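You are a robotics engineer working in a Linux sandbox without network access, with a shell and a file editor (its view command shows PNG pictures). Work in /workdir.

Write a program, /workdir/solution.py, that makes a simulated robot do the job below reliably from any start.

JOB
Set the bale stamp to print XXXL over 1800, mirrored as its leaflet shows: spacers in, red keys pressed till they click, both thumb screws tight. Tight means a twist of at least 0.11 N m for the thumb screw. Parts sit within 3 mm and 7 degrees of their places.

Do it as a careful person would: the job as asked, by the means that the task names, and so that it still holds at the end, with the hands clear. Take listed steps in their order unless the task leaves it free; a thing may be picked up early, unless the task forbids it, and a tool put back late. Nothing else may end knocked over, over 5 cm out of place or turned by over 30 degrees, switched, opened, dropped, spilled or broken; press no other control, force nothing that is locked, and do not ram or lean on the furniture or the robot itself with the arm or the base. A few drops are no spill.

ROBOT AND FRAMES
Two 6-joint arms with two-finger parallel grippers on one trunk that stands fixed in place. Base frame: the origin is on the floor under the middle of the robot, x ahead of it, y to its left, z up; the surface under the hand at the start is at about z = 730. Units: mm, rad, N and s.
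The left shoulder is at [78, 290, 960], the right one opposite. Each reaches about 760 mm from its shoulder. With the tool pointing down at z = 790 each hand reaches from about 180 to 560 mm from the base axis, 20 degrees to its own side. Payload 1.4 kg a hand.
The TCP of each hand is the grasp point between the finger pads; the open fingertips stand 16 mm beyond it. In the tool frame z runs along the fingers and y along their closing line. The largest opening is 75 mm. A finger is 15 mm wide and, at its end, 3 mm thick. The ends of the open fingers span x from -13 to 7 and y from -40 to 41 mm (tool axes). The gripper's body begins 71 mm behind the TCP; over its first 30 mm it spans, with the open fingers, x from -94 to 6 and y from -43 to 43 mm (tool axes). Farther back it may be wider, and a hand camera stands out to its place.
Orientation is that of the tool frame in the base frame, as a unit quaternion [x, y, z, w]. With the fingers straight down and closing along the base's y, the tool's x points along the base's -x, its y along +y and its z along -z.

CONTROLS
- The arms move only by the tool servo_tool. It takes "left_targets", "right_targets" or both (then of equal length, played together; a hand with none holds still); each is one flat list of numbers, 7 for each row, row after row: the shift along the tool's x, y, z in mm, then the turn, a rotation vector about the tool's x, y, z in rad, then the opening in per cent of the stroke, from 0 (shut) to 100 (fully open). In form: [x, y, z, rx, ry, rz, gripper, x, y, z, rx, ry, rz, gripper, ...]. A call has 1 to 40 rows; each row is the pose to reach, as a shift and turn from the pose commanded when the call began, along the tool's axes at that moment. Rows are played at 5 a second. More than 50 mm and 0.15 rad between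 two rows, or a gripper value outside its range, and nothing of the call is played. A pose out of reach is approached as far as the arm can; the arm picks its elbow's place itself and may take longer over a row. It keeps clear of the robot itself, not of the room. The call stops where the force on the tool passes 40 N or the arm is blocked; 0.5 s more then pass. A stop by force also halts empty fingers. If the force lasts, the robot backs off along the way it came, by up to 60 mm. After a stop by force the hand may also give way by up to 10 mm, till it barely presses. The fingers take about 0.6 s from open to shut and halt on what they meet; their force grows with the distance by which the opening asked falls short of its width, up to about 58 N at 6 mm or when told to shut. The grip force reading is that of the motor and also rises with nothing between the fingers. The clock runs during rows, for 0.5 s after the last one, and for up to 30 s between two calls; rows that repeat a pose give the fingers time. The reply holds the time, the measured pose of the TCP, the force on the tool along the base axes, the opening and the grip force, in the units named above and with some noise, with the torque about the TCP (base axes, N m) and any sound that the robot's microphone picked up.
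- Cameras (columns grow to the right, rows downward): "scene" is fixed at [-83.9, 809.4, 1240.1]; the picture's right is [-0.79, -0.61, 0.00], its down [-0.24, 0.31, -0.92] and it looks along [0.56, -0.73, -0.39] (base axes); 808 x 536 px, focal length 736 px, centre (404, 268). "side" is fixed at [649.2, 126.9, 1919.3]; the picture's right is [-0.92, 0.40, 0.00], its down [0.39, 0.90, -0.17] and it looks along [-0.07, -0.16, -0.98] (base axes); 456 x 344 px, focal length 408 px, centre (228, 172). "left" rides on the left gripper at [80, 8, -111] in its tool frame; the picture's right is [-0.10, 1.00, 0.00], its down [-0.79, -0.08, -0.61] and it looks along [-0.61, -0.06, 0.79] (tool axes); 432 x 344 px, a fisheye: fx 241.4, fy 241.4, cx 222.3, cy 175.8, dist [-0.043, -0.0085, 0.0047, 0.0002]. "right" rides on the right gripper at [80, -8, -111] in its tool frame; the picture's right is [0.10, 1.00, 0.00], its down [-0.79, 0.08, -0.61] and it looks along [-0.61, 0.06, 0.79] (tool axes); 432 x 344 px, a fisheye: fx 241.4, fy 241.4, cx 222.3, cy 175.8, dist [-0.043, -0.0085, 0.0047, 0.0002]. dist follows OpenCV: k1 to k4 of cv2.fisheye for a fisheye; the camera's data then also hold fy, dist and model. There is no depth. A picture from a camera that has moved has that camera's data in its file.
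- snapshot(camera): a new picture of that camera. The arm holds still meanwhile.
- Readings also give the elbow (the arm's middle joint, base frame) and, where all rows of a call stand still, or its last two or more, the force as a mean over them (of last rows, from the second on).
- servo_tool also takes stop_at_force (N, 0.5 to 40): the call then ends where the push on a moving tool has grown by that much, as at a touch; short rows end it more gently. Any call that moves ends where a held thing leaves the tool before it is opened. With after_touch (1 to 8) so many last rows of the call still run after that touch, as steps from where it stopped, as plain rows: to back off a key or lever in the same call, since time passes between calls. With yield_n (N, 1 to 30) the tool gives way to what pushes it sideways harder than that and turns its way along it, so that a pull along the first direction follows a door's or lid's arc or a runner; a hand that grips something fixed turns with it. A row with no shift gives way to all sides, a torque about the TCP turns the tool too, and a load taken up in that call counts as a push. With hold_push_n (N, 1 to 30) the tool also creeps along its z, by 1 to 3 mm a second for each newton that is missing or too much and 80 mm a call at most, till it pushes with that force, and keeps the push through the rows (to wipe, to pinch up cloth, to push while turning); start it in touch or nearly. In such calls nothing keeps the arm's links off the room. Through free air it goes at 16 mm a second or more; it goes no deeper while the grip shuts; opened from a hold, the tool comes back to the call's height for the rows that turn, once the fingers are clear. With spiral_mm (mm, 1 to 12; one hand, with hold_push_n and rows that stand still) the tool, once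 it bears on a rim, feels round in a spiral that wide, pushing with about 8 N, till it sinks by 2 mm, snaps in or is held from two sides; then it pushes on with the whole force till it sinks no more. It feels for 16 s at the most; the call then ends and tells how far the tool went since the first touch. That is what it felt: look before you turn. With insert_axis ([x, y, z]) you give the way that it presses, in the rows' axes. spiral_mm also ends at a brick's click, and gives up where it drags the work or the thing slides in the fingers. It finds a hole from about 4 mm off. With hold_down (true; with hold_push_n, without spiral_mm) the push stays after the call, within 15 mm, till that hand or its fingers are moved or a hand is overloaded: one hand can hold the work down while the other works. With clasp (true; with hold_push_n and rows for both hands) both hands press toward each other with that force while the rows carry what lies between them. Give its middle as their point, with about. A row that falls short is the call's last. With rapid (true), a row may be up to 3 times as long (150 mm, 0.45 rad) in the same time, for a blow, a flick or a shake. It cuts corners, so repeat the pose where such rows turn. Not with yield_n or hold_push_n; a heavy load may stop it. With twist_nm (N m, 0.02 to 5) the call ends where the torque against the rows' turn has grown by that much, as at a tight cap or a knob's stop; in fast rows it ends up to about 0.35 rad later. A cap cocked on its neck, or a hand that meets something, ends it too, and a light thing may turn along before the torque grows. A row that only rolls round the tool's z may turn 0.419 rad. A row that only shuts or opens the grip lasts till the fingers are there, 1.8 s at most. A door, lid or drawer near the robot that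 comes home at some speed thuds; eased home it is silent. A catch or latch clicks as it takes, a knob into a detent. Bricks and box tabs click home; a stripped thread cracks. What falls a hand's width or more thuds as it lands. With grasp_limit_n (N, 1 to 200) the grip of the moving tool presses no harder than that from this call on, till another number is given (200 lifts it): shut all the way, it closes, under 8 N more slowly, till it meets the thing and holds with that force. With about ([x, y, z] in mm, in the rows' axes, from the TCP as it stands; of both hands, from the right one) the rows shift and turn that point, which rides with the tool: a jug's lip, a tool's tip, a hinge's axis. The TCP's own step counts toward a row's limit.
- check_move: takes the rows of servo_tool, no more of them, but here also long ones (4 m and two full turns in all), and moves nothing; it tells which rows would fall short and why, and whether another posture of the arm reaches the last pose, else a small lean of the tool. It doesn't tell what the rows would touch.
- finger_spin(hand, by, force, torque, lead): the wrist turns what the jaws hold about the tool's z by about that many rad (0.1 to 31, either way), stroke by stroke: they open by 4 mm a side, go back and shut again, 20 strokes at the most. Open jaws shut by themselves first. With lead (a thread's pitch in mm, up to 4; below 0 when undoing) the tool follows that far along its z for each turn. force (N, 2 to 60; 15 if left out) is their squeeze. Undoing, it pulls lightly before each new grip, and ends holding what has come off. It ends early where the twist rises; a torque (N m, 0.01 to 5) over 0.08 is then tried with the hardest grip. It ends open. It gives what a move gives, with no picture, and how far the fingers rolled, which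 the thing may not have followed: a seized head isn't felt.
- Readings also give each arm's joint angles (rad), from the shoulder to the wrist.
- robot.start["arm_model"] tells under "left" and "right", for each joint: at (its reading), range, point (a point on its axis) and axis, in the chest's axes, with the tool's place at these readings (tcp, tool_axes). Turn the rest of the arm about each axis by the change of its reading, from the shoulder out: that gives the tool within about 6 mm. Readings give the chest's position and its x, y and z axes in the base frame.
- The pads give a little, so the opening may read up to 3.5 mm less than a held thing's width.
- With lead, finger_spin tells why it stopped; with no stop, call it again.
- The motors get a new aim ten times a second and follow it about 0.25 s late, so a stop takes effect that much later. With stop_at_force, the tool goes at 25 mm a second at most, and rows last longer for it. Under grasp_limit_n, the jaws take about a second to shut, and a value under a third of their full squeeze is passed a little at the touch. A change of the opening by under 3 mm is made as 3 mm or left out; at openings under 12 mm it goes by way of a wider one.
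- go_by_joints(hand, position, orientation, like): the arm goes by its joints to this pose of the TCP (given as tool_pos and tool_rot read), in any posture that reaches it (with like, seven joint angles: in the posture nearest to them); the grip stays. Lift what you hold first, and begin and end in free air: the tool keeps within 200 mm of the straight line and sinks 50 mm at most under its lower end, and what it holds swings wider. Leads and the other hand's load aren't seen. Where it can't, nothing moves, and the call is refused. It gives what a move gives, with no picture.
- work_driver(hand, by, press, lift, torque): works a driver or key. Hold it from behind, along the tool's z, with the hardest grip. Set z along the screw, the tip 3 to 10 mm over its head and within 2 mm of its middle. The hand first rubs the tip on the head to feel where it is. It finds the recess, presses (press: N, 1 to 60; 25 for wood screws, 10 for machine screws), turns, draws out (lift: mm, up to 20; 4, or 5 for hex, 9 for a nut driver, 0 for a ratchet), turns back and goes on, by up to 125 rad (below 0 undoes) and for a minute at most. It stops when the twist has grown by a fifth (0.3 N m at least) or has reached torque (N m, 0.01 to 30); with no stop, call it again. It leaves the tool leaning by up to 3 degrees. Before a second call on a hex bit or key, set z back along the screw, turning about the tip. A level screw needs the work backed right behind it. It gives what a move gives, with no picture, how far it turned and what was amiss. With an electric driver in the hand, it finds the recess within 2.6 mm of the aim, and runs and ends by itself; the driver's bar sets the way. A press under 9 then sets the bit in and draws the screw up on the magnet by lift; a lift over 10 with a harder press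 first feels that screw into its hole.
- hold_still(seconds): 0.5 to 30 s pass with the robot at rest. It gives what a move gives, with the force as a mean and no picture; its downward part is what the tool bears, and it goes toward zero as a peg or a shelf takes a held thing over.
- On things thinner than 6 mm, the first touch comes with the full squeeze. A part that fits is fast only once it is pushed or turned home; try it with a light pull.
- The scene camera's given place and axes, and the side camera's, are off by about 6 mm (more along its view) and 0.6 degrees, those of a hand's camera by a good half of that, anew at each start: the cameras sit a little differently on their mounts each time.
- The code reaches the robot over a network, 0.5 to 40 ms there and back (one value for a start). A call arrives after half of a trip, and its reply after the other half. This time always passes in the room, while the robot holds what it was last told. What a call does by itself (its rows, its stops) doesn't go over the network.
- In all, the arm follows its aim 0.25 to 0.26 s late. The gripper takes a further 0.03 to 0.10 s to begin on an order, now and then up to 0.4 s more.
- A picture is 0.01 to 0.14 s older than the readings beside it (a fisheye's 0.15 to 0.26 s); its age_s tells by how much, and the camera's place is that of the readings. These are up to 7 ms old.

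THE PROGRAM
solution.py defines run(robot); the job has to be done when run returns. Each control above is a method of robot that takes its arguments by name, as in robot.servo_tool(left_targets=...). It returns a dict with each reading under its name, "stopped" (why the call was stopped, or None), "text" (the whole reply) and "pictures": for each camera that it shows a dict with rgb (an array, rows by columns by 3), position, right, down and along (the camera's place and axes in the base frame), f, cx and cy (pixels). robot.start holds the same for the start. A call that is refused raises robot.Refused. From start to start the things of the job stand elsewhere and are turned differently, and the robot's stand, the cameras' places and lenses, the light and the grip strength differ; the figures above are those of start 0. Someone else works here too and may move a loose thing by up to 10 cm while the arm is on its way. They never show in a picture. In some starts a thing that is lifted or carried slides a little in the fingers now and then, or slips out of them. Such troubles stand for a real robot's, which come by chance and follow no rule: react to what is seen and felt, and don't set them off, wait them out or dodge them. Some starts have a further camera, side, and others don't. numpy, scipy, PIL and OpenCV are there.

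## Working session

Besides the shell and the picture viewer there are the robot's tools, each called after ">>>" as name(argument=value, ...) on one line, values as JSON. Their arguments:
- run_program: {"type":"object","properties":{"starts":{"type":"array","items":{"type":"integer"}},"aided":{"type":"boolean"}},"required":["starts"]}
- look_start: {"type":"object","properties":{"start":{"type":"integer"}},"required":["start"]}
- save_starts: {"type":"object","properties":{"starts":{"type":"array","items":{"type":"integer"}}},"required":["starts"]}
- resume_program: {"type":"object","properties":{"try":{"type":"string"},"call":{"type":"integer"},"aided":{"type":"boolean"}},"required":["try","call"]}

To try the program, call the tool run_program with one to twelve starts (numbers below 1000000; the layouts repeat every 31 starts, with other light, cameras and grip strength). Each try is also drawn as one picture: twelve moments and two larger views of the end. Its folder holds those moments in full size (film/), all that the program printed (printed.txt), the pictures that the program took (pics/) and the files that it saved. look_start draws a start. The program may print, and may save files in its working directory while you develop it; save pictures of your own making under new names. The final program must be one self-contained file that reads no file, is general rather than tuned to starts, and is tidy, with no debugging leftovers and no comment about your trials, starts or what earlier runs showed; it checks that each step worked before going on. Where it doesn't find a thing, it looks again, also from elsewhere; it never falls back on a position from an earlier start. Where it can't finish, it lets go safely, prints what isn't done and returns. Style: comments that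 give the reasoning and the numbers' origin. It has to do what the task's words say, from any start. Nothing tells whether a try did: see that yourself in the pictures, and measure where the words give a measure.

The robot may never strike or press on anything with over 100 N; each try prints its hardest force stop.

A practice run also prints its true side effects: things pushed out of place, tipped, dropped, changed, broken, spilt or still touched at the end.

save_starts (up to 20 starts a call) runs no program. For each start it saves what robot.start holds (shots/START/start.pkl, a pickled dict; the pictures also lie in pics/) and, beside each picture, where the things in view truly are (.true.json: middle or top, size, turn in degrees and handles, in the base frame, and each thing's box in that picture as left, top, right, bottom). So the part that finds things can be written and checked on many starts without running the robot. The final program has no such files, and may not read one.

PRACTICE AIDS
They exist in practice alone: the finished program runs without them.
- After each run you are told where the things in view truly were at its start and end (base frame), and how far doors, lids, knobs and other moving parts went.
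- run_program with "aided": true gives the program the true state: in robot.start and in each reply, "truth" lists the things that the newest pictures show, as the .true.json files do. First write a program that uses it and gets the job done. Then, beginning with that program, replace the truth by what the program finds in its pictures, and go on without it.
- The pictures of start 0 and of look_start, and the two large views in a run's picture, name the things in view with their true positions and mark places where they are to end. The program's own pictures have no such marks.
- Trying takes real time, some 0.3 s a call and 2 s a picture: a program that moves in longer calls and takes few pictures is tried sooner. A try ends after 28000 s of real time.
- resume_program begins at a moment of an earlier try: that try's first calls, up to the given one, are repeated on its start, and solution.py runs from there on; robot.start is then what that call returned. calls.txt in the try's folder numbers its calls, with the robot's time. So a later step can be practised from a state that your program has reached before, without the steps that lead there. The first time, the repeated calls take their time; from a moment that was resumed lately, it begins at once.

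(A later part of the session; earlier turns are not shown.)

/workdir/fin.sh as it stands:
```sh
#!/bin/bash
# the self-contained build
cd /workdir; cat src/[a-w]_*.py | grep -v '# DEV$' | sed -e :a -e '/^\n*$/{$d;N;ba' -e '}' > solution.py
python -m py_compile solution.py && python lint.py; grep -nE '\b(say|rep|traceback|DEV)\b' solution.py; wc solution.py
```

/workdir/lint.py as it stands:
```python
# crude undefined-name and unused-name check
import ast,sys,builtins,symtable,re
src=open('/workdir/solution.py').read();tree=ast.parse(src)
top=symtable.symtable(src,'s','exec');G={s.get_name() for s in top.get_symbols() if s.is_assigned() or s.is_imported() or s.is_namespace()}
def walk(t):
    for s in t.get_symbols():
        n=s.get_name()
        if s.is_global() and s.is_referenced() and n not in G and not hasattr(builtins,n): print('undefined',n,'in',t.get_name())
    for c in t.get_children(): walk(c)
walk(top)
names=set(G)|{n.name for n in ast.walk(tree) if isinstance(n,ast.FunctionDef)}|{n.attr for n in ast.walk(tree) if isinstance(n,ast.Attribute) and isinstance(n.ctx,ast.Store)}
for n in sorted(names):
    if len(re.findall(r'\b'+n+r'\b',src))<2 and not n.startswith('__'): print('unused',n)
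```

```bash
cd /workdir; (sed -n 1,196p src/e_parts.py; cat src/g_room.py src/j_drag.py) | grep -v '# DEV$'
```

```text
# ======================================================================================
# The loose parts. A part's frame lies in its middle, with z out of its face, y toward the
# top of its sign and x along the row; set in the holder, it has the holder's axes.
# ======================================================================================

DEPTH, RELIEF = 22.0, 2.0  # all blocks are as deep as a channel; the signs stand proud
TYPE_WIDTH = {"X": 20, "L": 18, "1": 15, "8": 20, "0": 22, "7": 17, "M": 23}
# The 24 ways in which a block can lie with its edges along given axes.
TURNS = np.round(Rotation.create_group("O").as_matrix())
FACES = [np.round(R) for R in (np.eye(3), rx(np.pi / 2), ry(np.pi / 2), rx(-np.pi / 2),
                               ry(-np.pi / 2), rx(np.pi))]


class Shape:
    """A stack of prisms, each given as (anticlockwise polygon, lower z, upper z), and points
    along their edges with the edge's direction and the normals of the two faces there."""

    def __init__(self, material, size, prisms):
        self.material, self.size = material, np.array(size, float)
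        self.round = len(prisms[0][0]) > 4
        self.corners = np.vstack([p + z * UP for p, *ends in prisms for z in ends])
        if not self.round:
            self.corners = CORNERS * size
        rows = []
        for polygon, low, high in prisms:
            ahead = np.roll(polygon, -1, 0)
            sides = unit(np.cross(ahead - polygon, UP))
            for a, b, side, before in zip(polygon, ahead, sides, np.roll(sides, 1, 0)):
                for ends, other in (((a + low * UP, b + low * UP), -UP),
                                    ((a + high * UP, b + high * UP), UP),
                                    ((a + low * UP, a + high * UP), before)):
                    rows += [((p + q) / 2, q - p, side, other)
                             for p, q in cut(ends, 4, False, 0 if self.round else 1)]
        self.points, self.along, *self.normals = np.swapaxes(rows, 0, 1)
        self.outward = unit(self.normals[0] + self.normals[1])
        self.sharp = (self.normals[0] * self.normals[1]).sum(1) < 0.5


def block(material, width, height, relief=0.0):
    outline = np.array(rectangle(-width / 2, width / 2, -DEPTH / 2, DEPTH / 2, 0))
    return Shape(material, (width, DEPTH, height), [(outline, -height / 2, height / 2 - relief)])


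SHAPES = {kind: block("wood", width, 24, RELIEF) for kind, width in TYPE_WIDTH.items()}
SHAPES["spacer"], SHAPES["key"] = block("slate", 16, 21), block("red", 14, 21.5)
STAND_INS = ("wide", "narrow")  # for a type whose sign has not been seen yet
SHAPES["wide"], SHAPES["narrow"] = block("wood", 21, 22), block("wood", 16.5, 22)
SHAPES["screw"] = Shape("brass", (24, 24, 22), [(circle((0, 0, 0), 12.2, 12), 2, 11),
                                                (circle((0, 0, 0), 2.6, 6), -11, -3)])
SHAPES["stand"] = Shape("wood", (22, 22, 14), [(circle((0, 0, 0), 11.2, 12), -7, 7)])
SCREW_HEAD = (pose([0, 0, 4.5]), (21, 21, 13))  # what can hide the shank: head and collar


def likeness(view, shape, poses, boxes):
    """How well the shape's edges show in the view for each of the poses (n, 4, 4).

    Returns summed scores and their summed weights. An edge scores up to 1 by the step in
    colour across it; the outline also by having the shape's material on its inside only.
    """
    R, eye = poses[:, :3, :3], view.C[:3, 3]
    own_eye = np.einsum("nji,nj->ni", R, eye - poses[:, :3, 3])[:, None]
    sight = unit(own_eye - shape.points)
    facing = np.array([(sight * normal).sum(2) for normal in shape.normals])
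    outline = (facing.min(0) < 0) & (facing.max(0) > 0)
    # A face seen at a glancing angle is too narrow for its two edges to be told apart.
    weight = outline + 0.6 * shape.sharp * ramp(facing.min(0), 0.1, 0.25)
    if shape is SHAPES["screw"]:
        shank = shape.points[:, 2] < 0
        toward = shape.points[shank] + sight[:, shank] * np.arange(-24, 25, 6)[:, None, None, None]
        weight[:, shank] *= box_distance(toward, *SCREW_HEAD).min(0) > 1
    n, m = np.nonzero(weight)
    points, along, outward = (np.einsum("kij,kj->ki", R[n], a[m])
                              for a in (shape.points, shape.along, shape.outward))
    points += poses[n, :3, 3]
    pixels = view.project(points)
    J = slopes(view.project, poses[0, :3, 3])
    across = along @ J.T @ [[0, 1], [-1, 0]]
    weight = weight[n, m] * norm(across, axis=1) * sample(view.free, pixels, cv2.INTER_NEAREST)
    for T, size in boxes:
        weight *= ray_box(eye, points - eye, T, np.asarray(size) - 0.6) > 1
    across = unit(across) * np.sign((across * (outward @ J.T)).sum(1))[:, None]
    step = norm(sample(view.rgb, pixels + across) - sample(view.rgb, pixels - across), axis=1)
    faint = np.interp(sample(view.grey, pixels), (40, 100), (11, 20))  # all steps shrink in shade
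    inside, outside = (sample(view.materials[shape.material], pixels + k * across) for k in (-2, 2))
    if shape.material in ("wood", "brass"):
        inside = np.maximum(inside, 0.8 * sample(view.glare, pixels - 2 * across))
    score = step / (step + faint) * (0.4 + 0.6 * inside)
    score = np.where(outline[n, m], 0.7 * score + 0.3 * (inside - outside), score)
    return np.bincount(n, score * weight, len(poses)), np.bincount(n, weight, len(poses))


def rating(views, shape, poses, boxes):
    """The mean score of the shape's edges over all the views, for each of the poses."""
    totals = np.zeros((2, len(poses)))
    for view in views:
        way = np.linspace(poses[0, :3, 3], view.C[:3, 3], 40)
        near = [box for box in boxes if box_distance(way, *box).min() < 22]
        totals += likeness(view, shape, poses, near)
    # A few pixels of edge prove nothing, hence the 15 that count as misses.
    return totals[0] / (totals[1] + 15)


def evolve(rate, poses, sigma, spreads=(1, 1, 0.6, 0.35, 0.2, 0.1), brood=120):
    """The best pose near the given ones, and its rating. Each round jolts the best so far by
    a share of sigma (three shifts and three turns)."""
    rng, scores = np.random.default_rng(0), rate(poses)
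    for spread in spreads:
        best = np.argsort(-scores)[:2 + int(8 * spread)]
        young, jolts = poses[rng.choice(best, brood)], rng.normal(size=(brood, 6)) * sigma * spread
        young[:, :3, 3] += jolts[:, :3]
        young[:, :3, :3] = Rotation.from_rotvec(jolts[:, 3:]).as_matrix() @ young[:, :3, :3]
        poses, scores = np.vstack([poses[best], young]), np.r_[scores[best], rate(young)]
    return poses[scores.argmax()], scores.max()


def resting(shape, R, place, level):
    """The pose of the shape, turned by R, with its lowest corner on that level."""
    return pose([place[0], place[1], level - (shape.corners @ R[2]).min()], R)


def settled(shape, T):
    """The pose in which a part comes to rest that is let go on the board at the pose T."""
    R = T[:3, :3]
    if shape.round and abs(R[2, 2]) < 0.9:
        upward = unit(UP - R[2, 2] * R[:, 2])
    else:
        upward = R[:, np.abs(R[2]).argmax()]
    axis = np.cross(upward * np.sign(upward[2]), UP)
    return resting(shape, from_rotvec(unit(axis) * np.arcsin(norm(axis))) @ R, T[:3, 3], 0)


SLIDING = np.array([1.5, 1.5, 0, 0, 0, 6 * DEG])
TUMBLING = np.array([1.5, 1.5, 1.5, 6 * DEG, 6 * DEG, 6 * DEG])
# The ways in which each material's things can rest. A screw stands on its tip or its head,
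# lies on its rim, or leans on rim and tip at 52 degrees.
TYPE_RESTS = [("wide", 0), ("narrow", 0), ("narrow", 90)]
RESTS = {"wood": TYPE_RESTS + [("stand", 0)],
         "slate": [("spacer", 0), ("spacer", 90)],
         "red": [("key", 0), ("key", 90)],
         "brass": [("screw", 0), ("screw", 52), ("screw", 90), ("screw", 180)]}
PLAIN = ("spacer", "key")  # blocks whose top looks like the three other faces round their x
ROLLS = np.array([pose(R=rx(k * np.pi / 2)) for k in range(4)])

BY_SCORE = operator.attrgetter("score")


class Part:
    def __init__(self, kind, T, score):
        self.kind, self.T, self.score = kind, T, score
        self.seat = None  # its number among the SEATS, once it is set
        self.fast = False  # a key that has clicked, or a screw that is tight
        self.doubtful = kind in STAND_INS  # its sign or the sign's turn is not known yet
        self.stops = []  # the places where it has been put down
        self.odds = np.ones(4)  # for each of the ROLLS, that it gives a plain block's true pose

    @property
    def shape(self):
        return SHAPES[self.kind]

    @property
    def place(self):
        return self.T[:3, 3]

    @property
    def box(self):
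        return self.T, self.shape.size

    @property
    def foot(self):
        return apply(self.T, self.shape.corners)[:, 2].min()

    def refitted(self, views, boxes, sigma=SLIDING):
        """The pose near its own that best fits the views, and that pose's rating."""
        return evolve(lambda poses: rating(views, self.shape, poses, boxes), self.T[None], sigma)

    def weigh(self, likelihoods):
        """Takes in evidence on a plain block's top, and turns its z out of the likeliest face.
        Returns which of the ROLLS that took."""
        odds = self.odds * likelihoods
        roll = odds.argmax()
        self.T, self.odds = self.T @ ROLLS[roll], np.roll(odds / odds.max(), -roll)
        return roll


def shares(views, points, boxes):
    """For each material, the share of the views that show it at the points."""
    totals, count = {name: 0.0 for name in views[0].materials}, 0.0
    for view in views:
        pixels = view.project(points)
        weight = view.sees(points, boxes) * ramp(norm(points - view.C[:3, 3], axis=-1), 600, 330)
        weight = weight * (1 - sample(view.glare, pixels))
        count = count + weight
        for name, image in view.materials.items():
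            totals[name] = totals[name] + weight * sample(image, pixels)
    return {name: total / (count + 0.1) for name, total in totals.items()}, count

# ======================================================================================
# What is in the way: a map of heights over the board's plane. Hands come and go
# vertically, so a pose that is clear has a clear approach too.
# ======================================================================================

CELL, MAP_HALF = 2.0, np.array([700.0, 600.0])
# The slab that the arms stand on, from midway between their roots. It was measured in scene
# pictures; its front is put 3 mm short of where the robot itself stops a hand.
SLAB = pose([-60, 0, -137]), (340, 880, 80)


class HeightMap:
    def __init__(self, z=None):
        self.z = np.full((2 * MAP_HALF[::-1] / CELL).astype(int), TABLE_Z, np.float32) if z is None else z

    def copy(self):
        return HeightMap(self.z.copy())

    @staticmethod
    def cells(points):
        return (np.asarray(points)[..., :2] + MAP_HALF) / CELL

    def add(self, T, size):
        """Raises the map under a box to the box's top."""
        corners = apply(T, CORNERS * size)
        hull = cv2.convexHull(np.round(self.cells(corners) * 16).astype(np.int32))
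        under = cv2.fillConvexPoly(np.zeros(self.z.shape, np.uint8), hull, 1, shift=4) > 0
        self.z[under] = np.maximum(self.z[under], corners[:, 2].max())
        return self

    def at(self, points):
        i = np.clip(self.cells(points) + 0.5, 0, np.array(self.z.shape[::-1]) - 1).astype(int)
        return self.z[i[..., 1], i[..., 0]]

    def hides(self, place, eyes):
        """For each of the eyes (..., 3), whether the top of a part at that place is out of its sight."""
        sight = np.linspace(place + 10 * UP, eyes, 24)[2:]
        return (self.at(sight) > sight[..., 2]).any(0)

    def headroom(self, poses, points):
        """For each of the poses (..., 4, 4), how far its lowest point stays above the map."""
        if len(poses) > 1000:  # in halves, to save memory
            return np.concatenate([self.headroom(half, points) for half in np.array_split(poses, 2)])
        placed = points @ np.swapaxes(poses[..., :3, :3], -1, -2) + poses[..., None, :3, 3]
        return (placed[..., 2] - self.at(placed)).min(-1)


def clutter(views, boxes):
    """The heights of the board and of the things around it, apart from the boxes.

    A point is taken as solid if most views show neither board, table nor wood there, and
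    if no point under it is seen to be empty; a part in front of those may hide them."""
    step = 4
    ground = level_points(*(np.arange(-half, half, step) + (step - CELL) / 2 for half in MAP_HALF))
    beyond = box_distance(ground, *BOARD_BOX)
    near = (beyond < 130) & (ground[..., 1] > -BOARD_HALF[1])
    levels = np.arange(2 * step, 64, step)[:, None]
    points = ground[near] + levels[..., None] * UP
    points[..., 2] += TABLE_Z * ~on_board(points)
    solid = count = np.zeros(points.shape[:2])
    for view in views:
        known = np.any([view.outline(apply(T, CORNERS * size)) for T, size in boxes], 0)
        free = view.free & ~grown(known, 3)
        odd = np.clip(1 - view.materials["bare"] - view.materials["wood"], 0, 1)
        pixels, weight = view.project(points), ramp(norm(points - view.C[:3, 3], axis=-1), 600, 330)
        solid, count = solid + weight * sample(odd * free, pixels), count + weight * sample(free, pixels)
    height = np.zeros(near.shape, np.float32)
    votes = solid - count / 2
    height[near] = (levels * (votes > 0.3) * np.cumprod(votes > -0.1, 0)).max(0)
    # Pale tops and rims are carved away, so a thing counts as 10 mm higher than its highest
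    # part nearby, and as a step wider.
    height = grown(grown(height > 0, -1), 2) * (cv2.dilate(height, np.ones((9, 9))) + 10)
    for T, size in boxes:
        height[box_distance(ground + T[2, 3] * UP, T, size) < step] = 0
    # Farther out than the views reach, leaflets and tubs stand on the table.
    height = np.maximum(height, np.clip(beyond - 100, 0, 130) * ramp(ground[..., 1], -200, 200))
    height += TABLE_Z * ~on_board(ground, -1)
    return HeightMap(np.kron(height, np.ones((round(step / CELL),) * 2)).astype(np.float32))


# ======================================================================================
# Where the holder has to lie. Blocks are set with the hand turned along the rows, and the
# screws are turned with it upright, and both shorten the reach. So a holder that lies far
# off is first drawn nearer, as a person would do.
# ======================================================================================

# The leaflet's rows from the handle's end on, which is the order in which they print.
ROWS = (("X", "X", "X", "L", "spacer", "key"), ("1", "8", "0", "0", "spacer", "key"))
SCREW_ENTERED, SCREW_HOME = 25.7, 20.0  # height of its middle at the thread's start and end
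HEAD_GRIP = 6.5 + PINCH[2] - 0.4  # the upright TCP's height over a screw's middle


def longest_run(usable):
    """The first index and the length of the longest run of True in a cyclic array."""
    runs = np.array([np.cumprod(np.roll(usable, -k, -1), -1).sum(-1) for k in range(usable.shape[-1])])
    return runs.argmax(0), runs.max(0)


def holder_costs(arms, holders):
    """How awkward the whole job is with the holder at each of the poses (n, 4, 4)."""
    cost = 0.0
    for x, y in itertools.product((-48, 0, 45), ROW_Y):
        tools = holders[:, None, None] @ pose([x, y, WALL_TOP + 1.5]) @ PINCHINGS[::12, 3:6]
        each = np.array([awkwardness(arm, tools) for arm in arms])
        cost += np.clip(each.min((0, 2)), 0.1, 2).mean(1) + 3 * np.isinf(each).all((0, 2, 3))
        cost += np.minimum(each.min((2, 3)), 0.6).mean(0)  # if both arms reach, less is passed over
    for x in BOSS_X:
        tools = holders[:, None] @ pose([x, 0, WALL_TOP + 5]) @ PINCHINGS[:, 3]
        # At the arm's full length, an ease of 0.2 rad is only 10 mm of reach.
        stroke = np.max([longest_run(np.minimum(arm.ease(tools), arm.ease(raised(tools, 40))) > 0.2)[1]
                         for arm in arms], 0)
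        cost += 0.4 * ramp(stroke, 12, 7) + 8 * ramp(stroke, 8, 4)
    return cost


def plan_drag(arms, holder, fixed, movable):
    """The holder's poses along the best way to where the job is easiest; it has to keep off
    the fixed parts, and each movable one on the way costs a transfer."""
    xs, ys, yaws = np.arange(-60, 131, 10), np.arange(-170, 21, 10), np.arange(-25, 26, 5) * DEG
    steps = np.stack(np.meshgrid(xs, ys, yaws, indexing="ij"), -1)
    poses = np.array([slid(holder, step) for step in steps.reshape(-1, 3)])

    def room(part):
        corners = inv(poses) @ np.c_[apply(part.T, part.shape.corners) * [1, 1, 0] + 4 * UP,
                                     np.ones(len(part.shape.corners))].T
        return np.min([box_distance(np.swapaxes(corners[:, :3], 1, 2), *box).min(1)
                       for box in (PLATE_BOX, HANDLE_BOX)], 0)

    toll = 0.1 + sum(0.15 * ramp(room(part), 14, 6) + 50 * (room(part) < 5) for part in fixed)
    plate = np.swapaxes(poses[:, :3] @ np.c_[CORNERS * PLATE_BOX[1], np.ones(8)].T, 1, 2)
    toll = toll + 50 * ~on_board(plate, 5).all(1)
    touched = np.array([room(part) < 10 for part in movable], bool).reshape(len(movable), len(poses))
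    index = np.arange(len(poses)).reshape(steps.shape[:3])
    edges = []
    for move in itertools.product((-1, 0, 1), repeat=3):
        a, b = (index[tuple(slice(max(k * m, 0), min(k * m, 0) or None) for m in move)].ravel()
                for k in (-1, 1))
        edges.append((toll[b] * norm(move) + 0.4 * (touched[:, b] & ~touched[:, a]).sum(0), a, b))
    weight, a, b = np.concatenate(edges, 1)
    start = norm(steps, axis=-1).argmin()
    length, before = csgraph.dijkstra(csr_matrix((weight, (a.astype(int), b.astype(int)))),
                                      indices=start, return_predecessors=True)
    # The open fingers sweep 27 mm around each screw, and a drag may end 10 mm off.
    cramped = sum(0.8 * ramp(box_distance(poses[:, :3] @ [x, 0, 12, 1], *part.box), 37, 22)
                  for x in BOSS_X for part in fixed)
    way = [np.argmin(length + holder_costs(arms, poses) + cramped + 0.5 * (index.ravel() != start))]
    while way[-1] != start:
        way.append(before[way[-1]])
    return poses[way[::-1]], [part for part, hit in zip(movable, touched) if hit[way[:-1]].any()]


def drag_grip(arms, way, heights):
    """The best grip, over the near channel's frame, for taking the holder along that way."""
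    best, width = Grip(np.inf, None, None, 0, 0), 2 * FRAME_HALF[1]
    own = HeightMap()
    for box in HOLDER_BOXES:
        own.add(*box)
    for arm, x, heading, tilt in itertools.product(arms, range(-40, 41, 20), (0, np.pi), (0, 12, 25, 38, 48)):
        tool = pinching(np.array([x, ROW_Y[1], PLATE_TOP + 2.5]), heading, tilt * DEG)
        points = hand_points(arm.hand, width + 7, 0.5)
        if own.headroom(tool, points) > 1 and heights.headroom(way @ tool, points).min() > 1:
            cost = awkwardness(arm, way @ tool).max() + abs(x - 15) / 400
            best = min(best, Grip(cost, arm, tool, width + 7, width), key=lambda grip: grip.cost)
    return best
```

```bash
cd /workdir; ./fin.sh; cp solution.py sol_050.py; cp -r src src_050; grep -nE "open\(|pickle|truth|import os" solution.py; awk 'length>120' solution.py | wc -l; rm -f spacers.pkl spacers_r.pkl spacers2.pkl; df -h . | tail -1
```

```text
  2612  18130 135850 solution.py
0
/dev/vda        252G   15G   67G  19% /
```

>>> run_program(starts=[200,201,202,203,204,205,206,207,208,209,210,211])

```text
start 200: the program ran to its end; ended at 1607 s after 618 calls; force stops 0; side effects: none; picture: runs/050_start200/film.png
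truly, at the start (base frame, mm): letter x type middle [448.0, 377.0, 752.0], turned 76.0 degrees; letter x type middle [235.0, 98.0, 752.0], turned 75.0 degrees; letter x type middle [282.0, 417.0, 752.0], turned -162.0 degrees; letter l type middle [530.0, -13.0, 752.0], turned -72.0 degrees; spacer block middle [280.0, -175.0, 750.0], turned -66.0 degrees; figure one type middle [337.0, 233.0, 752.0], turned 164.0 degrees; figure eight type middle [229.0, 358.0, 752.0], turned -176.0 degrees; figure nought type middle [312.0, 76.0, 752.0], turned -68.0 degrees; figure nought type middle [200.0, 38.0, 741.0], turned -80.0 degrees; spacer block middle [193.0, -100.0, 738.0], turned -116.0 degrees; locking key middle [353.0, 18.0, 751.0], turned -153.0 degrees; locking key middle [440.0, -138.0, 751.0], turned 32.0 degrees; thumb screw middle [536.0, -176.0, 751.0], turned -147.0 degrees; thumb screw middle [392.0, -108.0, 751.0], turned -25.0 degrees; letter m type middle [335.0, 164.0, 752.0], turned -95.0 degrees; figure seven type middle [270.0, 226.0, 752.0], turned -85.0 degrees
truly, at the end (base frame, mm): letter x type middle [468.0, 51.0, 760.0], turned -98.0 degrees; letter x type middle [474.0, 91.0, 760.0], turned 82.0 degrees; letter x type middle [471.0, 71.0, 760.0], turned 82.0 degrees; letter l type middle [477.0, 110.0, 760.0], turned -98.0 degrees; spacer block middle [479.0, 127.0, 758.0], turned -98.0 degrees; figure one type middle [412.0, 57.0, 760.0], turned -99.0 degrees; figure eight type middle [415.0, 75.0, 760.0], turned -99.0 degrees; figure nought type middle [418.0, 95.0, 760.0], turned -99.0 degrees; figure nought type middle [421.0, 116.0, 760.0], turned -99.0 degrees; spacer block middle [424.0, 135.0, 758.0], turned 81.0 degrees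; locking key middle [482.0, 143.0, 759.0], turned -98.0 degrees; locking key middle [426.0, 152.0, 759.0], turned 80.0 degrees; thumb screw middle [434.0, 15.0, 760.0], turned -82.0 degrees; thumb screw middle [460.0, 185.0, 760.0], turned -28.0 degrees; small square tray middle [320.0, -390.0, 741.0], turned -90.0 degrees; thread reel middle [365.0, -280.0, 757.0], turned 90.0 degrees
Looking again, as the spacer could not be gripped as it was seen.
The stamp is set, its keys have clicked and its screws are tight.

start 201: the program ran to its end; ended at 5933 s after 1850 calls; force stops 0; side effects: bs key0 on the floor; picture: runs/050_start201/film.png
truly, at the start (base frame, mm): letter x type middle [538.0, 340.0, 752.0], turned -171.0 degrees; letter x type middle [461.0, -4.0, 752.0], turned -172.0 degrees; letter x type middle [351.0, 110.0, 742.0], turned 84.0 degrees; letter l type middle [491.0, 350.0, 752.0], turned 29.0 degrees; spacer block middle [425.0, -131.0, 750.0], turned 73.0 degrees; figure one type middle [432.0, 383.0, 737.0], turned 90.0 degrees; figure eight type middle [439.0, 287.0, 752.0], turned -7.0 degrees; figure nought type middle [432.0, 329.0, 752.0], turned -127.0 degrees; figure nought type middle [500.0, 68.0, 752.0], turned 103.0 degrees; spacer block middle [672.0, -192.0, 750.0], turned 16.0 degrees; locking key middle [717.0, 14.0, 737.0], turned -104.0 degrees; locking key middle [465.0, -82.0, 751.0], turned 103.0 degrees; thumb screw middle [511.0, -206.0, 751.0], turned 47.0 degrees; thumb screw middle [423.0, 65.0, 751.0], turned 127.0 degrees; figure seven type middle [420.0, 176.0, 752.0], turned -85.0 degrees; spare label bundle middle [435.0, -328.0, 742.0], turned -84.0 degrees
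truly, at the end (base frame, mm): letter x type middle [478.0, -59.0, 760.0], turned 101.0 degrees; letter x type middle [482.0, -79.0, 760.0], turned 101.0 degrees; letter x type middle [486.0, -99.0, 760.0], turned 101.0 degrees; letter l type middle [475.0, -41.0, 760.0], turned -79.0 degrees; spacer block middle [471.0, -24.0, 758.0], turned -79.0 degrees; figure one type middle [431.0, -112.0, 760.0], turned -79.0 degrees; figure eight type middle [427.0, -95.0, 760.0], turned -79.0 degrees; figure nought type middle [420.0, -54.0, 760.0], turned 101.0 degrees; figure nought type middle [424.0, -75.0, 760.0], turned 101.0 degrees; spacer block middle [416.0, -35.0, 758.0], turned 101.0 degrees; locking key middle [300.0, 353.0, 7.0], turned -178.0 degrees; locking key middle [468.0, -7.0, 759.0], turned 101.0 degrees; thumb screw middle [511.0, -206.0, 751.0], turned 47.0 degrees; thumb screw middle [423.0, 65.0, 751.0], turned 127.0 degrees; spare label bundle middle [435.0, -328.0, 742.0], turned -84.0 degrees; small square tray middle [470.0, -440.0, 741.0], turned -90.0 degrees
Looking again, as the key could not be gripped as it was seen.
Looking again, as a part slipped out of the fingers.
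Looking again, as a key does not latch this way up.
Looking again, as a part slipped out of the fingers.
Looking again, as a part slipped out of the fingers.
Looking again, as no loose key was found.
Looking again, as no loose key was found.
Looking again, as no loose key was found.
Looking again, as no loose key was found.
Looking again, as no loose key was found.
Looking again, as no loose key was found.
Looking again, as no loose key was found.
Looking again, as no loose key was found.
Looking again, as no loose key was found.
Looking again, as no loose key was found.
Not done: key, screw, screw.

start 202: the program ran to its end; ended at 1575 s after 626 calls; force stops 0; side effects: none; picture: runs/050_start202/film.png
truly, at the start (base frame, mm): letter x type middle [347.0, 206.0, 752.0], turned -9.0 degrees; letter x type middle [456.0, 287.0, 752.0], turned -86.0 degrees; letter x type middle [338.0, -71.0, 752.0], turned 7.0 degrees; letter l type middle [327.0, 147.0, 752.0], turned 119.0 degrees; spacer block middle [538.0, -297.0, 750.0], turned -135.0 degrees; figure one type middle [395.0, 19.0, 752.0], turned -139.0 degrees; figure eight type middle [327.0, -169.0, 752.0], turned -53.0 degrees; figure nought type middle [444.0, -60.0, 752.0], turned 61.0 degrees; figure nought type middle [559.0, 204.0, 752.0], turned -44.0 degrees; spacer block middle [406.0, -136.0, 750.0], turned -108.0 degrees; locking key middle [620.0, -130.0, 751.0], turned -16.0 degrees; locking key middle [671.0, -69.0, 737.0], turned 166.0 degrees; thumb screw middle [443.0, -296.0, 751.0], turned 119.0 degrees; thumb screw middle [666.0, -217.0, 742.0], turned -87.0 degrees; figure seven type middle [370.0, 126.0, 752.0], turned -85.0 degrees; small square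 tray middle [420.0, -490.0, 741.0], turned -90.0 degrees
truly, at the end (base frame, mm): letter x type middle [504.0, -57.0, 760.0], turned -69.0 degrees; letter x type middle [511.0, -75.0, 760.0], turned -69.0 degrees; letter x type middle [518.0, -94.0, 760.0], turned 111.0 degrees; letter l type middle [497.0, -39.0, 760.0], turned -69.0 degrees; spacer block middle [490.0, -23.0, 758.0], turned -69.0 degrees; figure one type middle [467.0, -117.0, 760.0], turned -69.0 degrees; figure eight type middle [460.0, -101.0, 760.0], turned 112.0 degrees; figure nought type middle [453.0, -82.0, 760.0], turned 112.0 degrees; figure nought type middle [445.0, -61.0, 760.0], turned -69.0 degrees; spacer block middle [438.0, -44.0, 758.0], turned -68.0 degrees; locking key middle [484.0, -8.0, 759.0], turned 111.0 degrees; locking key middle [432.0, -28.0, 759.0], turned -69.0 degrees; thumb screw middle [444.0, 18.0, 760.0], turned 168.0 degrees; thumb screw middle [506.0, -143.0, 760.0], turned -53.0 degrees; spare label bundle middle [385.0, -378.0, 742.0], turned -84.0 degrees; thread reel middle [465.0, -380.0, 757.0], turned 90.0 degrees
The stamp is set, its keys have clicked and its screws are tight.

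start 203: the program ran to its end; ended at 1580 s after 631 calls; force stops 0; side effects: none; picture: runs/050_start203/film.png
truly, at the start (base frame, mm): letter x type middle [531.0, 151.0, 752.0], turned -115.0 degrees; letter x type middle [390.0, 397.0, 752.0], turned -35.0 degrees; letter x type middle [369.0, 346.0, 752.0], turned 8.0 degrees; letter l type middle [318.0, 451.0, 741.0], turned 179.0 degrees; spacer block middle [192.0, 66.0, 741.0], turned -104.0 degrees; figure one type middle [235.0, 327.0, 752.0], turned 79.0 degrees; figure eight type middle [190.0, 277.0, 740.0], turned -31.0 degrees; figure nought type middle [473.0, 226.0, 752.0], turned 101.0 degrees; figure nought type middle [494.0, 374.0, 752.0], turned -42.0 degrees; spacer block middle [236.0, -142.0, 750.0], turned 42.0 degrees; locking key middle [192.0, -78.0, 741.0], turned -112.0 degrees; locking key middle [206.0, 10.0, 741.0], turned 70.0 degrees; thumb screw middle [301.0, 50.0, 751.0], turned -60.0 degrees; thumb screw middle [561.0, -26.0, 741.0], turned -178.0 degrees; figure seven type middle [270.0, 226.0, 752.0], turned -85.0 degrees; blue work board middle [385.0, 100.0, 742.0], turned -90.0 degrees
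truly, at the end (base frame, mm): letter x type middle [445.0, 62.0, 760.0], turned 84.0 degrees; letter x type middle [443.0, 42.0, 760.0], turned -96.0 degrees; letter x type middle [441.0, 22.0, 760.0], turned -96.0 degrees; letter l type middle [447.0, 81.0, 760.0], turned -96.0 degrees; spacer block middle [393.0, 104.0, 758.0], turned -96.0 degrees; figure one type middle [385.0, 26.0, 760.0], turned -96.0 degrees; figure eight type middle [387.0, 43.0, 760.0], turned -96.0 degrees; figure nought type middle [389.0, 64.0, 760.0], turned 84.0 degrees; figure nought type middle [391.0, 85.0, 760.0], turned -96.0 degrees; spacer block middle [449.0, 98.0, 758.0], turned 84.0 degrees; locking key middle [395.0, 121.0, 759.0], turned 83.0 degrees; locking key middle [451.0, 115.0, 759.0], turned 83.0 degrees; thumb screw middle [427.0, 156.0, 760.0], turned -38.0 degrees; thumb screw middle [408.0, -15.0, 760.0], turned 175.0 degrees; small square tray middle [320.0, -390.0, 741.0], turned -90.0 degrees; thread reel middle [365.0, -280.0, 757.0], turned 90.0 degrees
The stamp is set, its keys have clicked and its screws are tight.

start 204: the program ran to its end; ended at 1569 s after 627 calls; force stops 0; side effects: none; picture: runs/050_start204/film.png
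truly, at the start (base frame, mm): letter x type middle [398.0, 437.0, 741.0], turned 123.0 degrees; letter x type middle [429.0, 354.0, 752.0], turned -119.0 degrees; letter x type middle [364.0, 210.0, 752.0], turned -4.0 degrees; letter l type middle [322.0, -31.0, 752.0], turned -132.0 degrees; spacer block middle [284.0, 237.0, 750.0], turned -178.0 degrees; figure one type middle [320.0, 374.0, 752.0], turned 49.0 degrees; figure eight type middle [338.0, 79.0, 752.0], turned -150.0 degrees; figure nought type middle [361.0, 441.0, 741.0], turned 9.0 degrees; figure nought type middle [349.0, 271.0, 752.0], turned 100.0 degrees; spacer block middle [283.0, 70.0, 750.0], turned 167.0 degrees; locking key middle [390.0, 50.0, 751.0], turned 26.0 degrees; locking key middle [519.0, -115.0, 751.0], turned 72.0 degrees; thumb screw middle [610.0, -46.0, 738.0], turned 97.0 degrees; thumb screw middle [343.0, -131.0, 751.0], turned 130.0 degrees; figure seven type middle [320.0, 226.0, 752.0], turned -85.0 degrees; letter m type middle [385.0, 164.0, 752.0], turned -95.0 degrees
truly, at the end (base frame, mm): letter x type middle [467.0, 23.0, 760.0], turned 66.0 degrees; letter x type middle [458.0, 4.0, 760.0], turned -114.0 degrees; letter x type middle [450.0, -14.0, 760.0], turned 66.0 degrees; letter l type middle [475.0, 40.0, 760.0], turned -114.0 degrees; spacer block middle [482.0, 55.0, 758.0], turned -114.0 degrees; figure one type middle [398.0, 7.0, 760.0], turned -115.0 degrees; figure eight type middle [405.0, 23.0, 760.0], turned -115.0 degrees; figure nought type middle [423.0, 61.0, 760.0], turned -115.0 degrees; figure nought type middle [414.0, 42.0, 760.0], turned 65.0 degrees; spacer block middle [431.0, 78.0, 758.0], turned -115.0 degrees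; locking key middle [489.0, 71.0, 759.0], turned 66.0 degrees; locking key middle [438.0, 94.0, 759.0], turned 64.0 degrees; thumb screw middle [408.0, -39.0, 760.0], turned -143.0 degrees; thumb screw middle [479.0, 117.0, 760.0], turned 95.0 degrees; small square tray middle [370.0, -390.0, 741.0], turned -90.0 degrees; thread reel middle [415.0, -280.0, 757.0], turned 90.0 degrees
The stamp is set, its keys have clicked and its screws are tight.

start 205: the program ran to its end; ended at 1664 s after 647 calls; force stops 0; side effects: none; picture: runs/050_start205/film.png
truly, at the start (base frame, mm): letter x type middle [295.0, 340.0, 741.0], turned 117.0 degrees; letter x type middle [420.0, 39.0, 752.0], turned 116.0 degrees; letter x type middle [534.0, 288.0, 752.0], turned -37.0 degrees; letter l type middle [420.0, 106.0, 752.0], turned 19.0 degrees; spacer block middle [460.0, 67.0, 750.0], turned -172.0 degrees; figure one type middle [414.0, 205.0, 752.0], turned 24.0 degrees; figure eight type middle [599.0, 298.0, 752.0], turned -131.0 degrees; figure nought type middle [489.0, 397.0, 752.0], turned -50.0 degrees; figure nought type middle [460.0, 304.0, 752.0], turned 114.0 degrees; spacer block middle [324.0, 195.0, 750.0], turned -63.0 degrees; locking key middle [481.0, -173.0, 751.0], turned -113.0 degrees; locking key middle [433.0, -166.0, 751.0], turned 147.0 degrees; thumb screw middle [634.0, 94.0, 751.0], turned -34.0 degrees; thumb screw middle [329.0, 56.0, 751.0], turned 89.0 degrees; figure seven type middle [370.0, 226.0, 752.0], turned -85.0 degrees; letter m type middle [435.0, 164.0, 752.0], turned -95.0 degrees
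truly, at the end (base frame, mm): letter x type middle [488.0, 13.0, 760.0], turned -120.0 degrees; letter x type middle [478.0, -5.0, 760.0], turned 60.0 degrees; letter x type middle [468.0, -22.0, 760.0], turned 59.0 degrees; letter l type middle [498.0, 29.0, 760.0], turned -120.0 degrees; spacer block middle [459.0, 73.0, 758.0], turned -121.0 degrees; figure one type middle [419.0, 5.0, 760.0], turned -120.0 degrees; figure eight type middle [428.0, 20.0, 760.0], turned 60.0 degrees; figure nought type middle [449.0, 56.0, 760.0], turned 60.0 degrees; figure nought type middle [438.0, 38.0, 760.0], turned -120.0 degrees; spacer block middle [507.0, 44.0, 758.0], turned 59.0 degrees; locking key middle [466.0, 86.0, 759.0], turned -122.0 degrees; locking key middle [515.0, 57.0, 759.0], turned 60.0 degrees; thumb screw middle [422.0, -44.0, 760.0], turned -63.0 degrees; thumb screw middle [510.0, 104.0, 760.0], turned 81.0 degrees; small square tray middle [420.0, -390.0, 741.0], turned -90.0 degrees; spare label bundle middle [385.0, -278.0, 742.0], turned -84.0 degrees
Looking again, as the spacer does not seem to stand in its channel.
The stamp is set, its keys have clicked and its screws are tight.

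start 206: the program ran to its end; ended at 1328 s after 545 calls; force stops 0; side effects: none; picture: runs/050_start206/film.png
truly, at the start (base frame, mm): letter x type middle [468.0, 236.0, 752.0], turned 111.0 degrees; letter x type middle [536.0, 162.0, 752.0], turned 3.0 degrees; letter x type middle [470.0, 89.0, 752.0], turned -32.0 degrees; letter l type middle [260.0, 149.0, 742.0], turned -179.0 degrees; spacer block middle [351.0, -40.0, 750.0], turned -90.0 degrees; figure one type middle [329.0, 268.0, 752.0], turned -115.0 degrees; figure eight type middle [297.0, -247.0, 752.0], turned 62.0 degrees; figure nought type middle [552.0, 90.0, 752.0], turned 143.0 degrees; figure nought type middle [366.0, 168.0, 752.0], turned -121.0 degrees; spacer block middle [572.0, -242.0, 750.0], turned 95.0 degrees; locking key middle [592.0, -299.0, 751.0], turned -129.0 degrees; locking key middle [363.0, -175.0, 751.0], turned -77.0 degrees; thumb screw middle [420.0, -286.0, 751.0], turned -161.0 degrees; thumb screw middle [590.0, -179.0, 751.0], turned -90.0 degrees; letter m type middle [385.0, 14.0, 752.0], turned -95.0 degrees; blue work board middle [435.0, -50.0, 742.0], turned -90.0 degrees
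truly, at the end (base frame, mm): letter x type middle [486.0, -95.0, 760.0], turned 108.0 degrees; letter x type middle [498.0, -133.0, 760.0], turned -72.0 degrees; letter x type middle [492.0, -114.0, 760.0], turned -72.0 degrees; letter l type middle [481.0, -77.0, 760.0], turned -72.0 degrees; spacer block middle [476.0, -60.0, 758.0], turned -73.0 degrees; figure one type middle [446.0, -152.0, 760.0], turned -73.0 degrees; figure eight type middle [441.0, -135.0, 760.0], turned 107.0 degrees; figure nought type middle [428.0, -95.0, 760.0], turned 107.0 degrees; figure nought type middle [434.0, -116.0, 760.0], turned 107.0 degrees; spacer block middle [422.0, -77.0, 758.0], turned -73.0 degrees; locking key middle [417.0, -61.0, 759.0], turned -74.0 degrees; locking key middle [471.0, -44.0, 759.0], turned 107.0 degrees; thumb screw middle [433.0, -16.0, 760.0], turned -100.0 degrees; thumb screw middle [484.0, -181.0, 760.0], turned -68.0 degrees; spare label bundle middle [335.0, -428.0, 742.0], turned -84.0 degrees; thread reel middle [415.0, -430.0, 757.0], turned 90.0 degrees
The stamp is set, its keys have clicked and its screws are tight.

start 207: the program ran to its end; ended at 1748 s after 693 calls; force stops 0; side effects: none; picture: runs/050_start207/film.png
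truly, at the start (base frame, mm): letter x type middle [328.0, 230.0, 752.0], turned -94.0 degrees; letter x type middle [563.0, 340.0, 741.0], turned -178.0 degrees; letter x type middle [613.0, 188.0, 752.0], turned -168.0 degrees; letter l type middle [401.0, 202.0, 752.0], turned 140.0 degrees; spacer block middle [669.0, -37.0, 738.0], turned -119.0 degrees; figure one type middle [433.0, 131.0, 752.0], turned -139.0 degrees; figure eight type middle [441.0, 341.0, 740.0], turned -171.0 degrees; figure nought type middle [497.0, 356.0, 741.0], turned 138.0 degrees; figure nought type middle [290.0, -12.0, 742.0], turned -133.0 degrees; spacer block middle [459.0, -286.0, 750.0], turned -75.0 degrees; locking key middle [628.0, -280.0, 751.0], turned -22.0 degrees; locking key middle [678.0, -157.0, 737.0], turned -138.0 degrees; thumb screw middle [438.0, -142.0, 751.0], turned 111.0 degrees; thumb screw middle [624.0, -95.0, 751.0], turned 106.0 degrees; figure seven type middle [370.0, 126.0, 752.0], turned -85.0 degrees; spare label bundle middle [385.0, -378.0, 742.0], turned -84.0 degrees
truly, at the end (base frame, mm): letter x type middle [502.0, -70.0, 760.0], turned -67.0 degrees; letter x type middle [494.0, -52.0, 760.0], turned -67.0 degrees; letter x type middle [510.0, -89.0, 760.0], turned 113.0 degrees; letter l type middle [486.0, -35.0, 760.0], turned -67.0 degrees; spacer block middle [428.0, -41.0, 758.0], turned -67.0 degrees; figure one type middle [460.0, -113.0, 760.0], turned -67.0 degrees; figure eight type middle [453.0, -97.0, 760.0], turned -67.0 degrees; figure nought type middle [445.0, -78.0, 760.0], turned 113.0 degrees; figure nought type middle [436.0, -59.0, 760.0], turned -67.0 degrees; spacer block middle [480.0, -19.0,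 758.0], turned -67.0 degrees; locking key middle [473.0, -3.0, 759.0], turned 112.0 degrees; locking key middle [422.0, -25.0, 759.0], turned -67.0 degrees; thumb screw middle [433.0, 20.0, 760.0], turned -39.0 degrees; thumb screw middle [500.0, -138.0, 760.0], turned 123.0 degrees; spare label bundle middle [385.0, -378.0, 742.0], turned -84.0 degrees; thread reel middle [465.0, -380.0, 757.0], turned 90.0 degrees
The stamp is set, its keys have clicked and its screws are tight.

start 208: the program ran to its end; ended at 1529 s after 601 calls; force stops 0; side effects: none; picture: runs/050_start208/film.png
truly, at the start (base frame, mm): letter x type middle [462.0, -185.0, 752.0], turned -125.0 degrees; letter x type middle [408.0, 18.0, 752.0], turned 20.0 degrees; letter x type middle [373.0, 162.0, 752.0], turned -54.0 degrees; letter l type middle [617.0, 61.0, 752.0], turned 79.0 degrees; spacer block middle [628.0, -234.0, 750.0], turned -26.0 degrees; figure one type middle [508.0, 213.0, 752.0], turned -94.0 degrees; figure eight type middle [341.0, -136.0, 752.0], turned 56.0 degrees; figure nought type middle [412.0, 83.0, 752.0], turned 36.0 degrees; figure nought type middle [406.0, 245.0, 741.0], turned -168.0 degrees; spacer block middle [321.0, -214.0, 750.0], turned 123.0 degrees; locking key middle [647.0, -160.0, 751.0], turned -112.0 degrees; locking key middle [425.0, -76.0, 751.0], turned -132.0 degrees; thumb screw middle [639.0, -114.0, 751.0], turned 63.0 degrees; thumb screw middle [389.0, -147.0, 751.0], turned 179.0 degrees; blue work board middle [485.0, -100.0, 742.0], turned -90.0 degrees; letter m type middle [435.0, -36.0, 752.0], turned -95.0 degrees
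truly, at the end (base frame, mm): letter x type middle [551.0, -194.0, 760.0], turned -80.0 degrees; letter x type middle [555.0, -214.0, 760.0], turned 100.0 degrees; letter x type middle [548.0, -174.0, 760.0], turned 100.0 degrees; letter l type middle [545.0, -156.0, 760.0], turned -80.0 degrees; spacer block middle [487.0, -149.0, 758.0], turned -80.0 degrees; figure one type middle [500.0, -226.0, 760.0], turned -80.0 degrees; figure eight type middle [497.0, -209.0, 760.0], turned 100.0 degrees; figure nought type middle [494.0, -188.0, 760.0], turned 100.0 degrees; figure nought type middle [490.0, -167.0, 760.0], turned -80.0 degrees; spacer block middle [542.0, -139.0, 758.0], turned 100.0 degrees; locking key middle [484.0, -131.0, 759.0], turned -81.0 degrees; locking key middle [539.0, -122.0, 759.0], turned -80.0 degrees; thumb screw middle [534.0, -259.0, 760.0], turned -52.0 degrees; thumb screw middle [505.0, -89.0, 760.0], turned -152.0 degrees; spare label bundle middle [385.0, -478.0, 742.0], turned -84.0 degrees; thread reel middle [465.0, -480.0, 757.0], turned 90.0 degrees
Looking again, as the 1 could not be gripped as it was seen.
The stamp is set, its keys have clicked and its screws are tight.

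start 209: the program ran to its end; ended at 1737 s after 676 calls; force stops 0; side effects: none; picture: runs/050_start209/film.png
truly, at the start (base frame, mm): letter x type middle [523.0, 408.0, 742.0], turned 98.0 degrees; letter x type middle [482.0, 239.0, 752.0], turned -28.0 degrees; letter x type middle [586.0, 267.0, 752.0], turned -106.0 degrees; letter l type middle [482.0, -181.0, 752.0], turned -59.0 degrees; spacer block middle [401.0, -160.0, 750.0], turned 90.0 degrees; figure one type middle [296.0, 139.0, 741.0], turned 73.0 degrees; figure eight type middle [529.0, 318.0, 752.0], turned 134.0 degrees; figure nought type middle [424.0, -3.0, 752.0], turned -140.0 degrees; figure nought type middle [627.0, 112.0, 752.0], turned -113.0 degrees; spacer block middle [512.0, 175.0, 750.0], turned -80.0 degrees; locking key middle [328.0, -151.0, 751.0], turned 101.0 degrees; locking key middle [433.0, -210.0, 751.0], turned -73.0 degrees; thumb screw middle [560.0, -160.0, 751.0], turned 31.0 degrees; thumb screw middle [465.0, -266.0, 751.0], turned -83.0 degrees; spare label bundle middle [385.0, -328.0, 742.0], turned -84.0 degrees; small square tray middle [420.0, -440.0, 741.0], turned -90.0 degrees
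truly, at the end (base frame, mm): letter x type middle [477.0, -34.0, 760.0], turned 71.0 degrees; letter x type middle [464.0, -72.0, 760.0], turned -109.0 degrees; letter x type middle [470.0, -53.0, 760.0], turned -109.0 degrees; letter l type middle [483.0, -16.0, 760.0], turned -109.0 degrees; spacer block middle [489.0, 0.0, 758.0], turned 70.0 degrees; figure one type middle [410.0, -57.0, 760.0], turned -109.0 degrees; figure eight type middle [416.0, -40.0, 760.0], turned 71.0 degrees; figure nought type middle [422.0, -21.0, 760.0], turned 71.0 degrees; figure nought type middle [429.0, 0.0, 760.0], turned 71.0 degrees; spacer block middle [436.0, 18.0, 758.0], turned -109.0 degrees; locking key middle [494.0, 15.0, 759.0], turned 71.0 degrees; locking key middle [441.0, 33.0, 759.0], turned -110.0 degrees; thumb screw middle [480.0, 60.0, 760.0], turned 26.0 degrees; thumb screw middle [424.0, -103.0, 760.0], turned -103.0 degrees; spare label bundle middle [385.0, -328.0, 742.0], turned -84.0 degrees; small square tray middle [420.0, -440.0, 741.0], turned -90.0 degrees
Looking again, as the X could not be gripped as it was seen.
The stamp is set, its keys have clicked and its screws are tight.

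start 210: the program ran to its end; ended at 1837 s after 712 calls; force stops 0; side effects: none; picture: runs/050_start210/film.png
truly, at the start (base frame, mm): letter x type middle [362.0, 321.0, 752.0], turned -160.0 degrees; letter x type middle [363.0, 83.0, 752.0], turned 121.0 degrees; letter x type middle [536.0, 301.0, 752.0], turned -6.0 degrees; letter l type middle [297.0, 60.0, 752.0], turned -58.0 degrees; spacer block middle [293.0, 283.0, 750.0], turned -104.0 degrees; figure one type middle [462.0, 387.0, 752.0], turned -16.0 degrees; figure eight type middle [497.0, 382.0, 752.0], turned 166.0 degrees; figure nought type middle [321.0, 418.0, 752.0], turned -169.0 degrees; figure nought type middle [323.0, 168.0, 752.0], turned -104.0 degrees; spacer block middle [407.0, -188.0, 750.0], turned -55.0 degrees; locking key middle [313.0, -153.0, 751.0], turned -119.0 degrees; locking key middle [623.0, -114.0, 741.0], turned 88.0 degrees; thumb screw middle [476.0, -162.0, 751.0], turned 116.0 degrees; thumb screw middle [590.0, 128.0, 751.0], turned -142.0 degrees; figure seven type middle [320.0, 226.0, 752.0], turned -85.0 degrees; spare label bundle middle [335.0, -278.0, 742.0], turned -84.0 degrees
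truly, at the end (base frame, mm): letter x type middle [472.0, 42.0, 760.0], turned -105.0 degrees; letter x type middle [462.0, 3.0, 760.0], turned 75.0 degrees; letter x type middle [467.0, 23.0, 760.0], turned -105.0 degrees; letter l type middle [477.0, 60.0, 760.0], turned -105.0 degrees; spacer block middle [482.0, 77.0, 758.0], turned 75.0 degrees; figure one type middle [407.0, 16.0, 760.0], turned -105.0 degrees; figure eight type middle [411.0, 32.0, 760.0], turned 75.0 degrees; figure nought type middle [423.0, 73.0, 760.0], turned -105.0 degrees; figure nought type middle [417.0, 52.0, 760.0], turned -105.0 degrees; spacer block middle [428.0, 91.0, 758.0], turned 75.0 degrees; locking key middle [486.0, 93.0, 759.0], turned -105.0 degrees; locking key middle [432.0, 108.0, 759.0], turned 74.0 degrees; thumb screw middle [423.0, -29.0, 760.0], turned 134.0 degrees; thumb screw middle [469.0, 137.0, 760.0], turned -168.0 degrees; small square tray middle [370.0, -390.0, 741.0], turned -90.0 degrees; spare label bundle middle [335.0, -278.0, 742.0], turned -84.0 degrees
Looking again, as a part slipped out of the fingers.
Looking again, as the key could not be gripped as it was seen.
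Looking again, as a key does not latch this way up.
The stamp is set, its keys have clicked and its screws are tight.

start 211: the program ran to its end; ended at 1396 s after 563 calls; force stops 0; side effects: none; picture: runs/050_start211/film.png
truly, at the start (base frame, mm): letter x type middle [195.0, 365.0, 740.0], turned 120.0 degrees; letter x type middle [254.0, 56.0, 752.0], turned -95.0 degrees; letter x type middle [297.0, 385.0, 752.0], turned 17.0 degrees; letter l type middle [296.0, 448.0, 739.0], turned 38.0 degrees; spacer block middle [320.0, -63.0, 750.0], turned 45.0 degrees; figure one type middle [326.0, 326.0, 752.0], turned 13.0 degrees; figure eight type middle [488.0, 246.0, 752.0], turned -16.0 degrees; figure nought type middle [497.0, 343.0, 752.0], turned -139.0 degrees; figure nought type middle [259.0, 126.0, 752.0], turned 125.0 degrees; spacer block middle [327.0, -11.0, 750.0], turned 174.0 degrees; locking key middle [300.0, 66.0, 751.0], turned -118.0 degrees; locking key middle [357.0, 59.0, 751.0], turned 50.0 degrees; thumb screw middle [531.0, 53.0, 751.0], turned 55.0 degrees; thumb screw middle [265.0, -100.0, 751.0], turned -23.0 degrees; figure seven type middle [270.0, 226.0, 752.0], turned -85.0 degrees; letter m type middle [335.0, 164.0, 752.0], turned -95.0 degrees
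truly, at the end (base frame, mm): letter x type middle [456.0, 67.0, 760.0], turned 80.0 degrees; letter x type middle [449.0, 27.0, 760.0], turned -100.0 degrees; letter x type middle [453.0, 47.0, 760.0], turned -100.0 degrees; letter l type middle [459.0, 86.0, 760.0], turned -100.0 degrees; spacer block middle [462.0, 103.0, 758.0], turned 80.0 degrees; figure one type middle [394.0, 34.0, 760.0], turned -100.0 degrees; figure eight type middle [397.0, 52.0, 760.0], turned -100.0 degrees; figure nought type middle [404.0, 94.0, 760.0], turned 80.0 degrees; figure nought type middle [400.0, 72.0, 760.0], turned 80.0 degrees; spacer block middle [407.0, 113.0, 758.0], turned 80.0 degrees; locking key middle [465.0, 119.0, 759.0], turned -100.0 degrees; locking key middle [410.0, 128.0, 759.0], turned -100.0 degrees; thumb screw middle [415.0, -8.0, 760.0], turned 45.0 degrees; thumb screw middle [444.0, 161.0, 760.0], turned -37.0 degrees; small square tray middle [320.0, -390.0, 741.0], turned -90.0 degrees; thread reel middle [365.0, -280.0, 757.0], turned 90.0 degrees
The stamp is set, its keys have clicked and its screws are tight.
```

```bash
cd /workdir && cmp solution.py sol_050.py && echo same && wc -l solution.py && ls runs | tail -15 && ls runs/050_start201 && cat runs/050_start201/printed.txt | tail -40
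```

```text
same
2612 solution.py
049_start152
049_start159
049_start172
050_start200
050_start201
050_start202
050_start203
050_start204
050_start205
050_start206
050_start207
050_start208
050_start209
050_start210
050_start211
calls.txt
film
film.png
pics
printed.txt
solution.py
Looking again, as the key could not be gripped as it was seen.
Looking again, as a part slipped out of the fingers.
Looking again, as a key does not latch this way up.
Looking again, as a part slipped out of the fingers.
Looking again, as a part slipped out of the fingers.
Looking again, as no loose key was found.
Looking again, as no loose key was found.
Looking again, as no loose key was found.
Looking again, as no loose key was found.
Looking again, as no loose key was found.
Looking again, as no loose key was found.
Looking again, as no loose key was found.
Looking again, as no loose key was found.
Looking again, as no loose key was found.
Looking again, as no loose key was found.
Not done: key, screw, screw.
```

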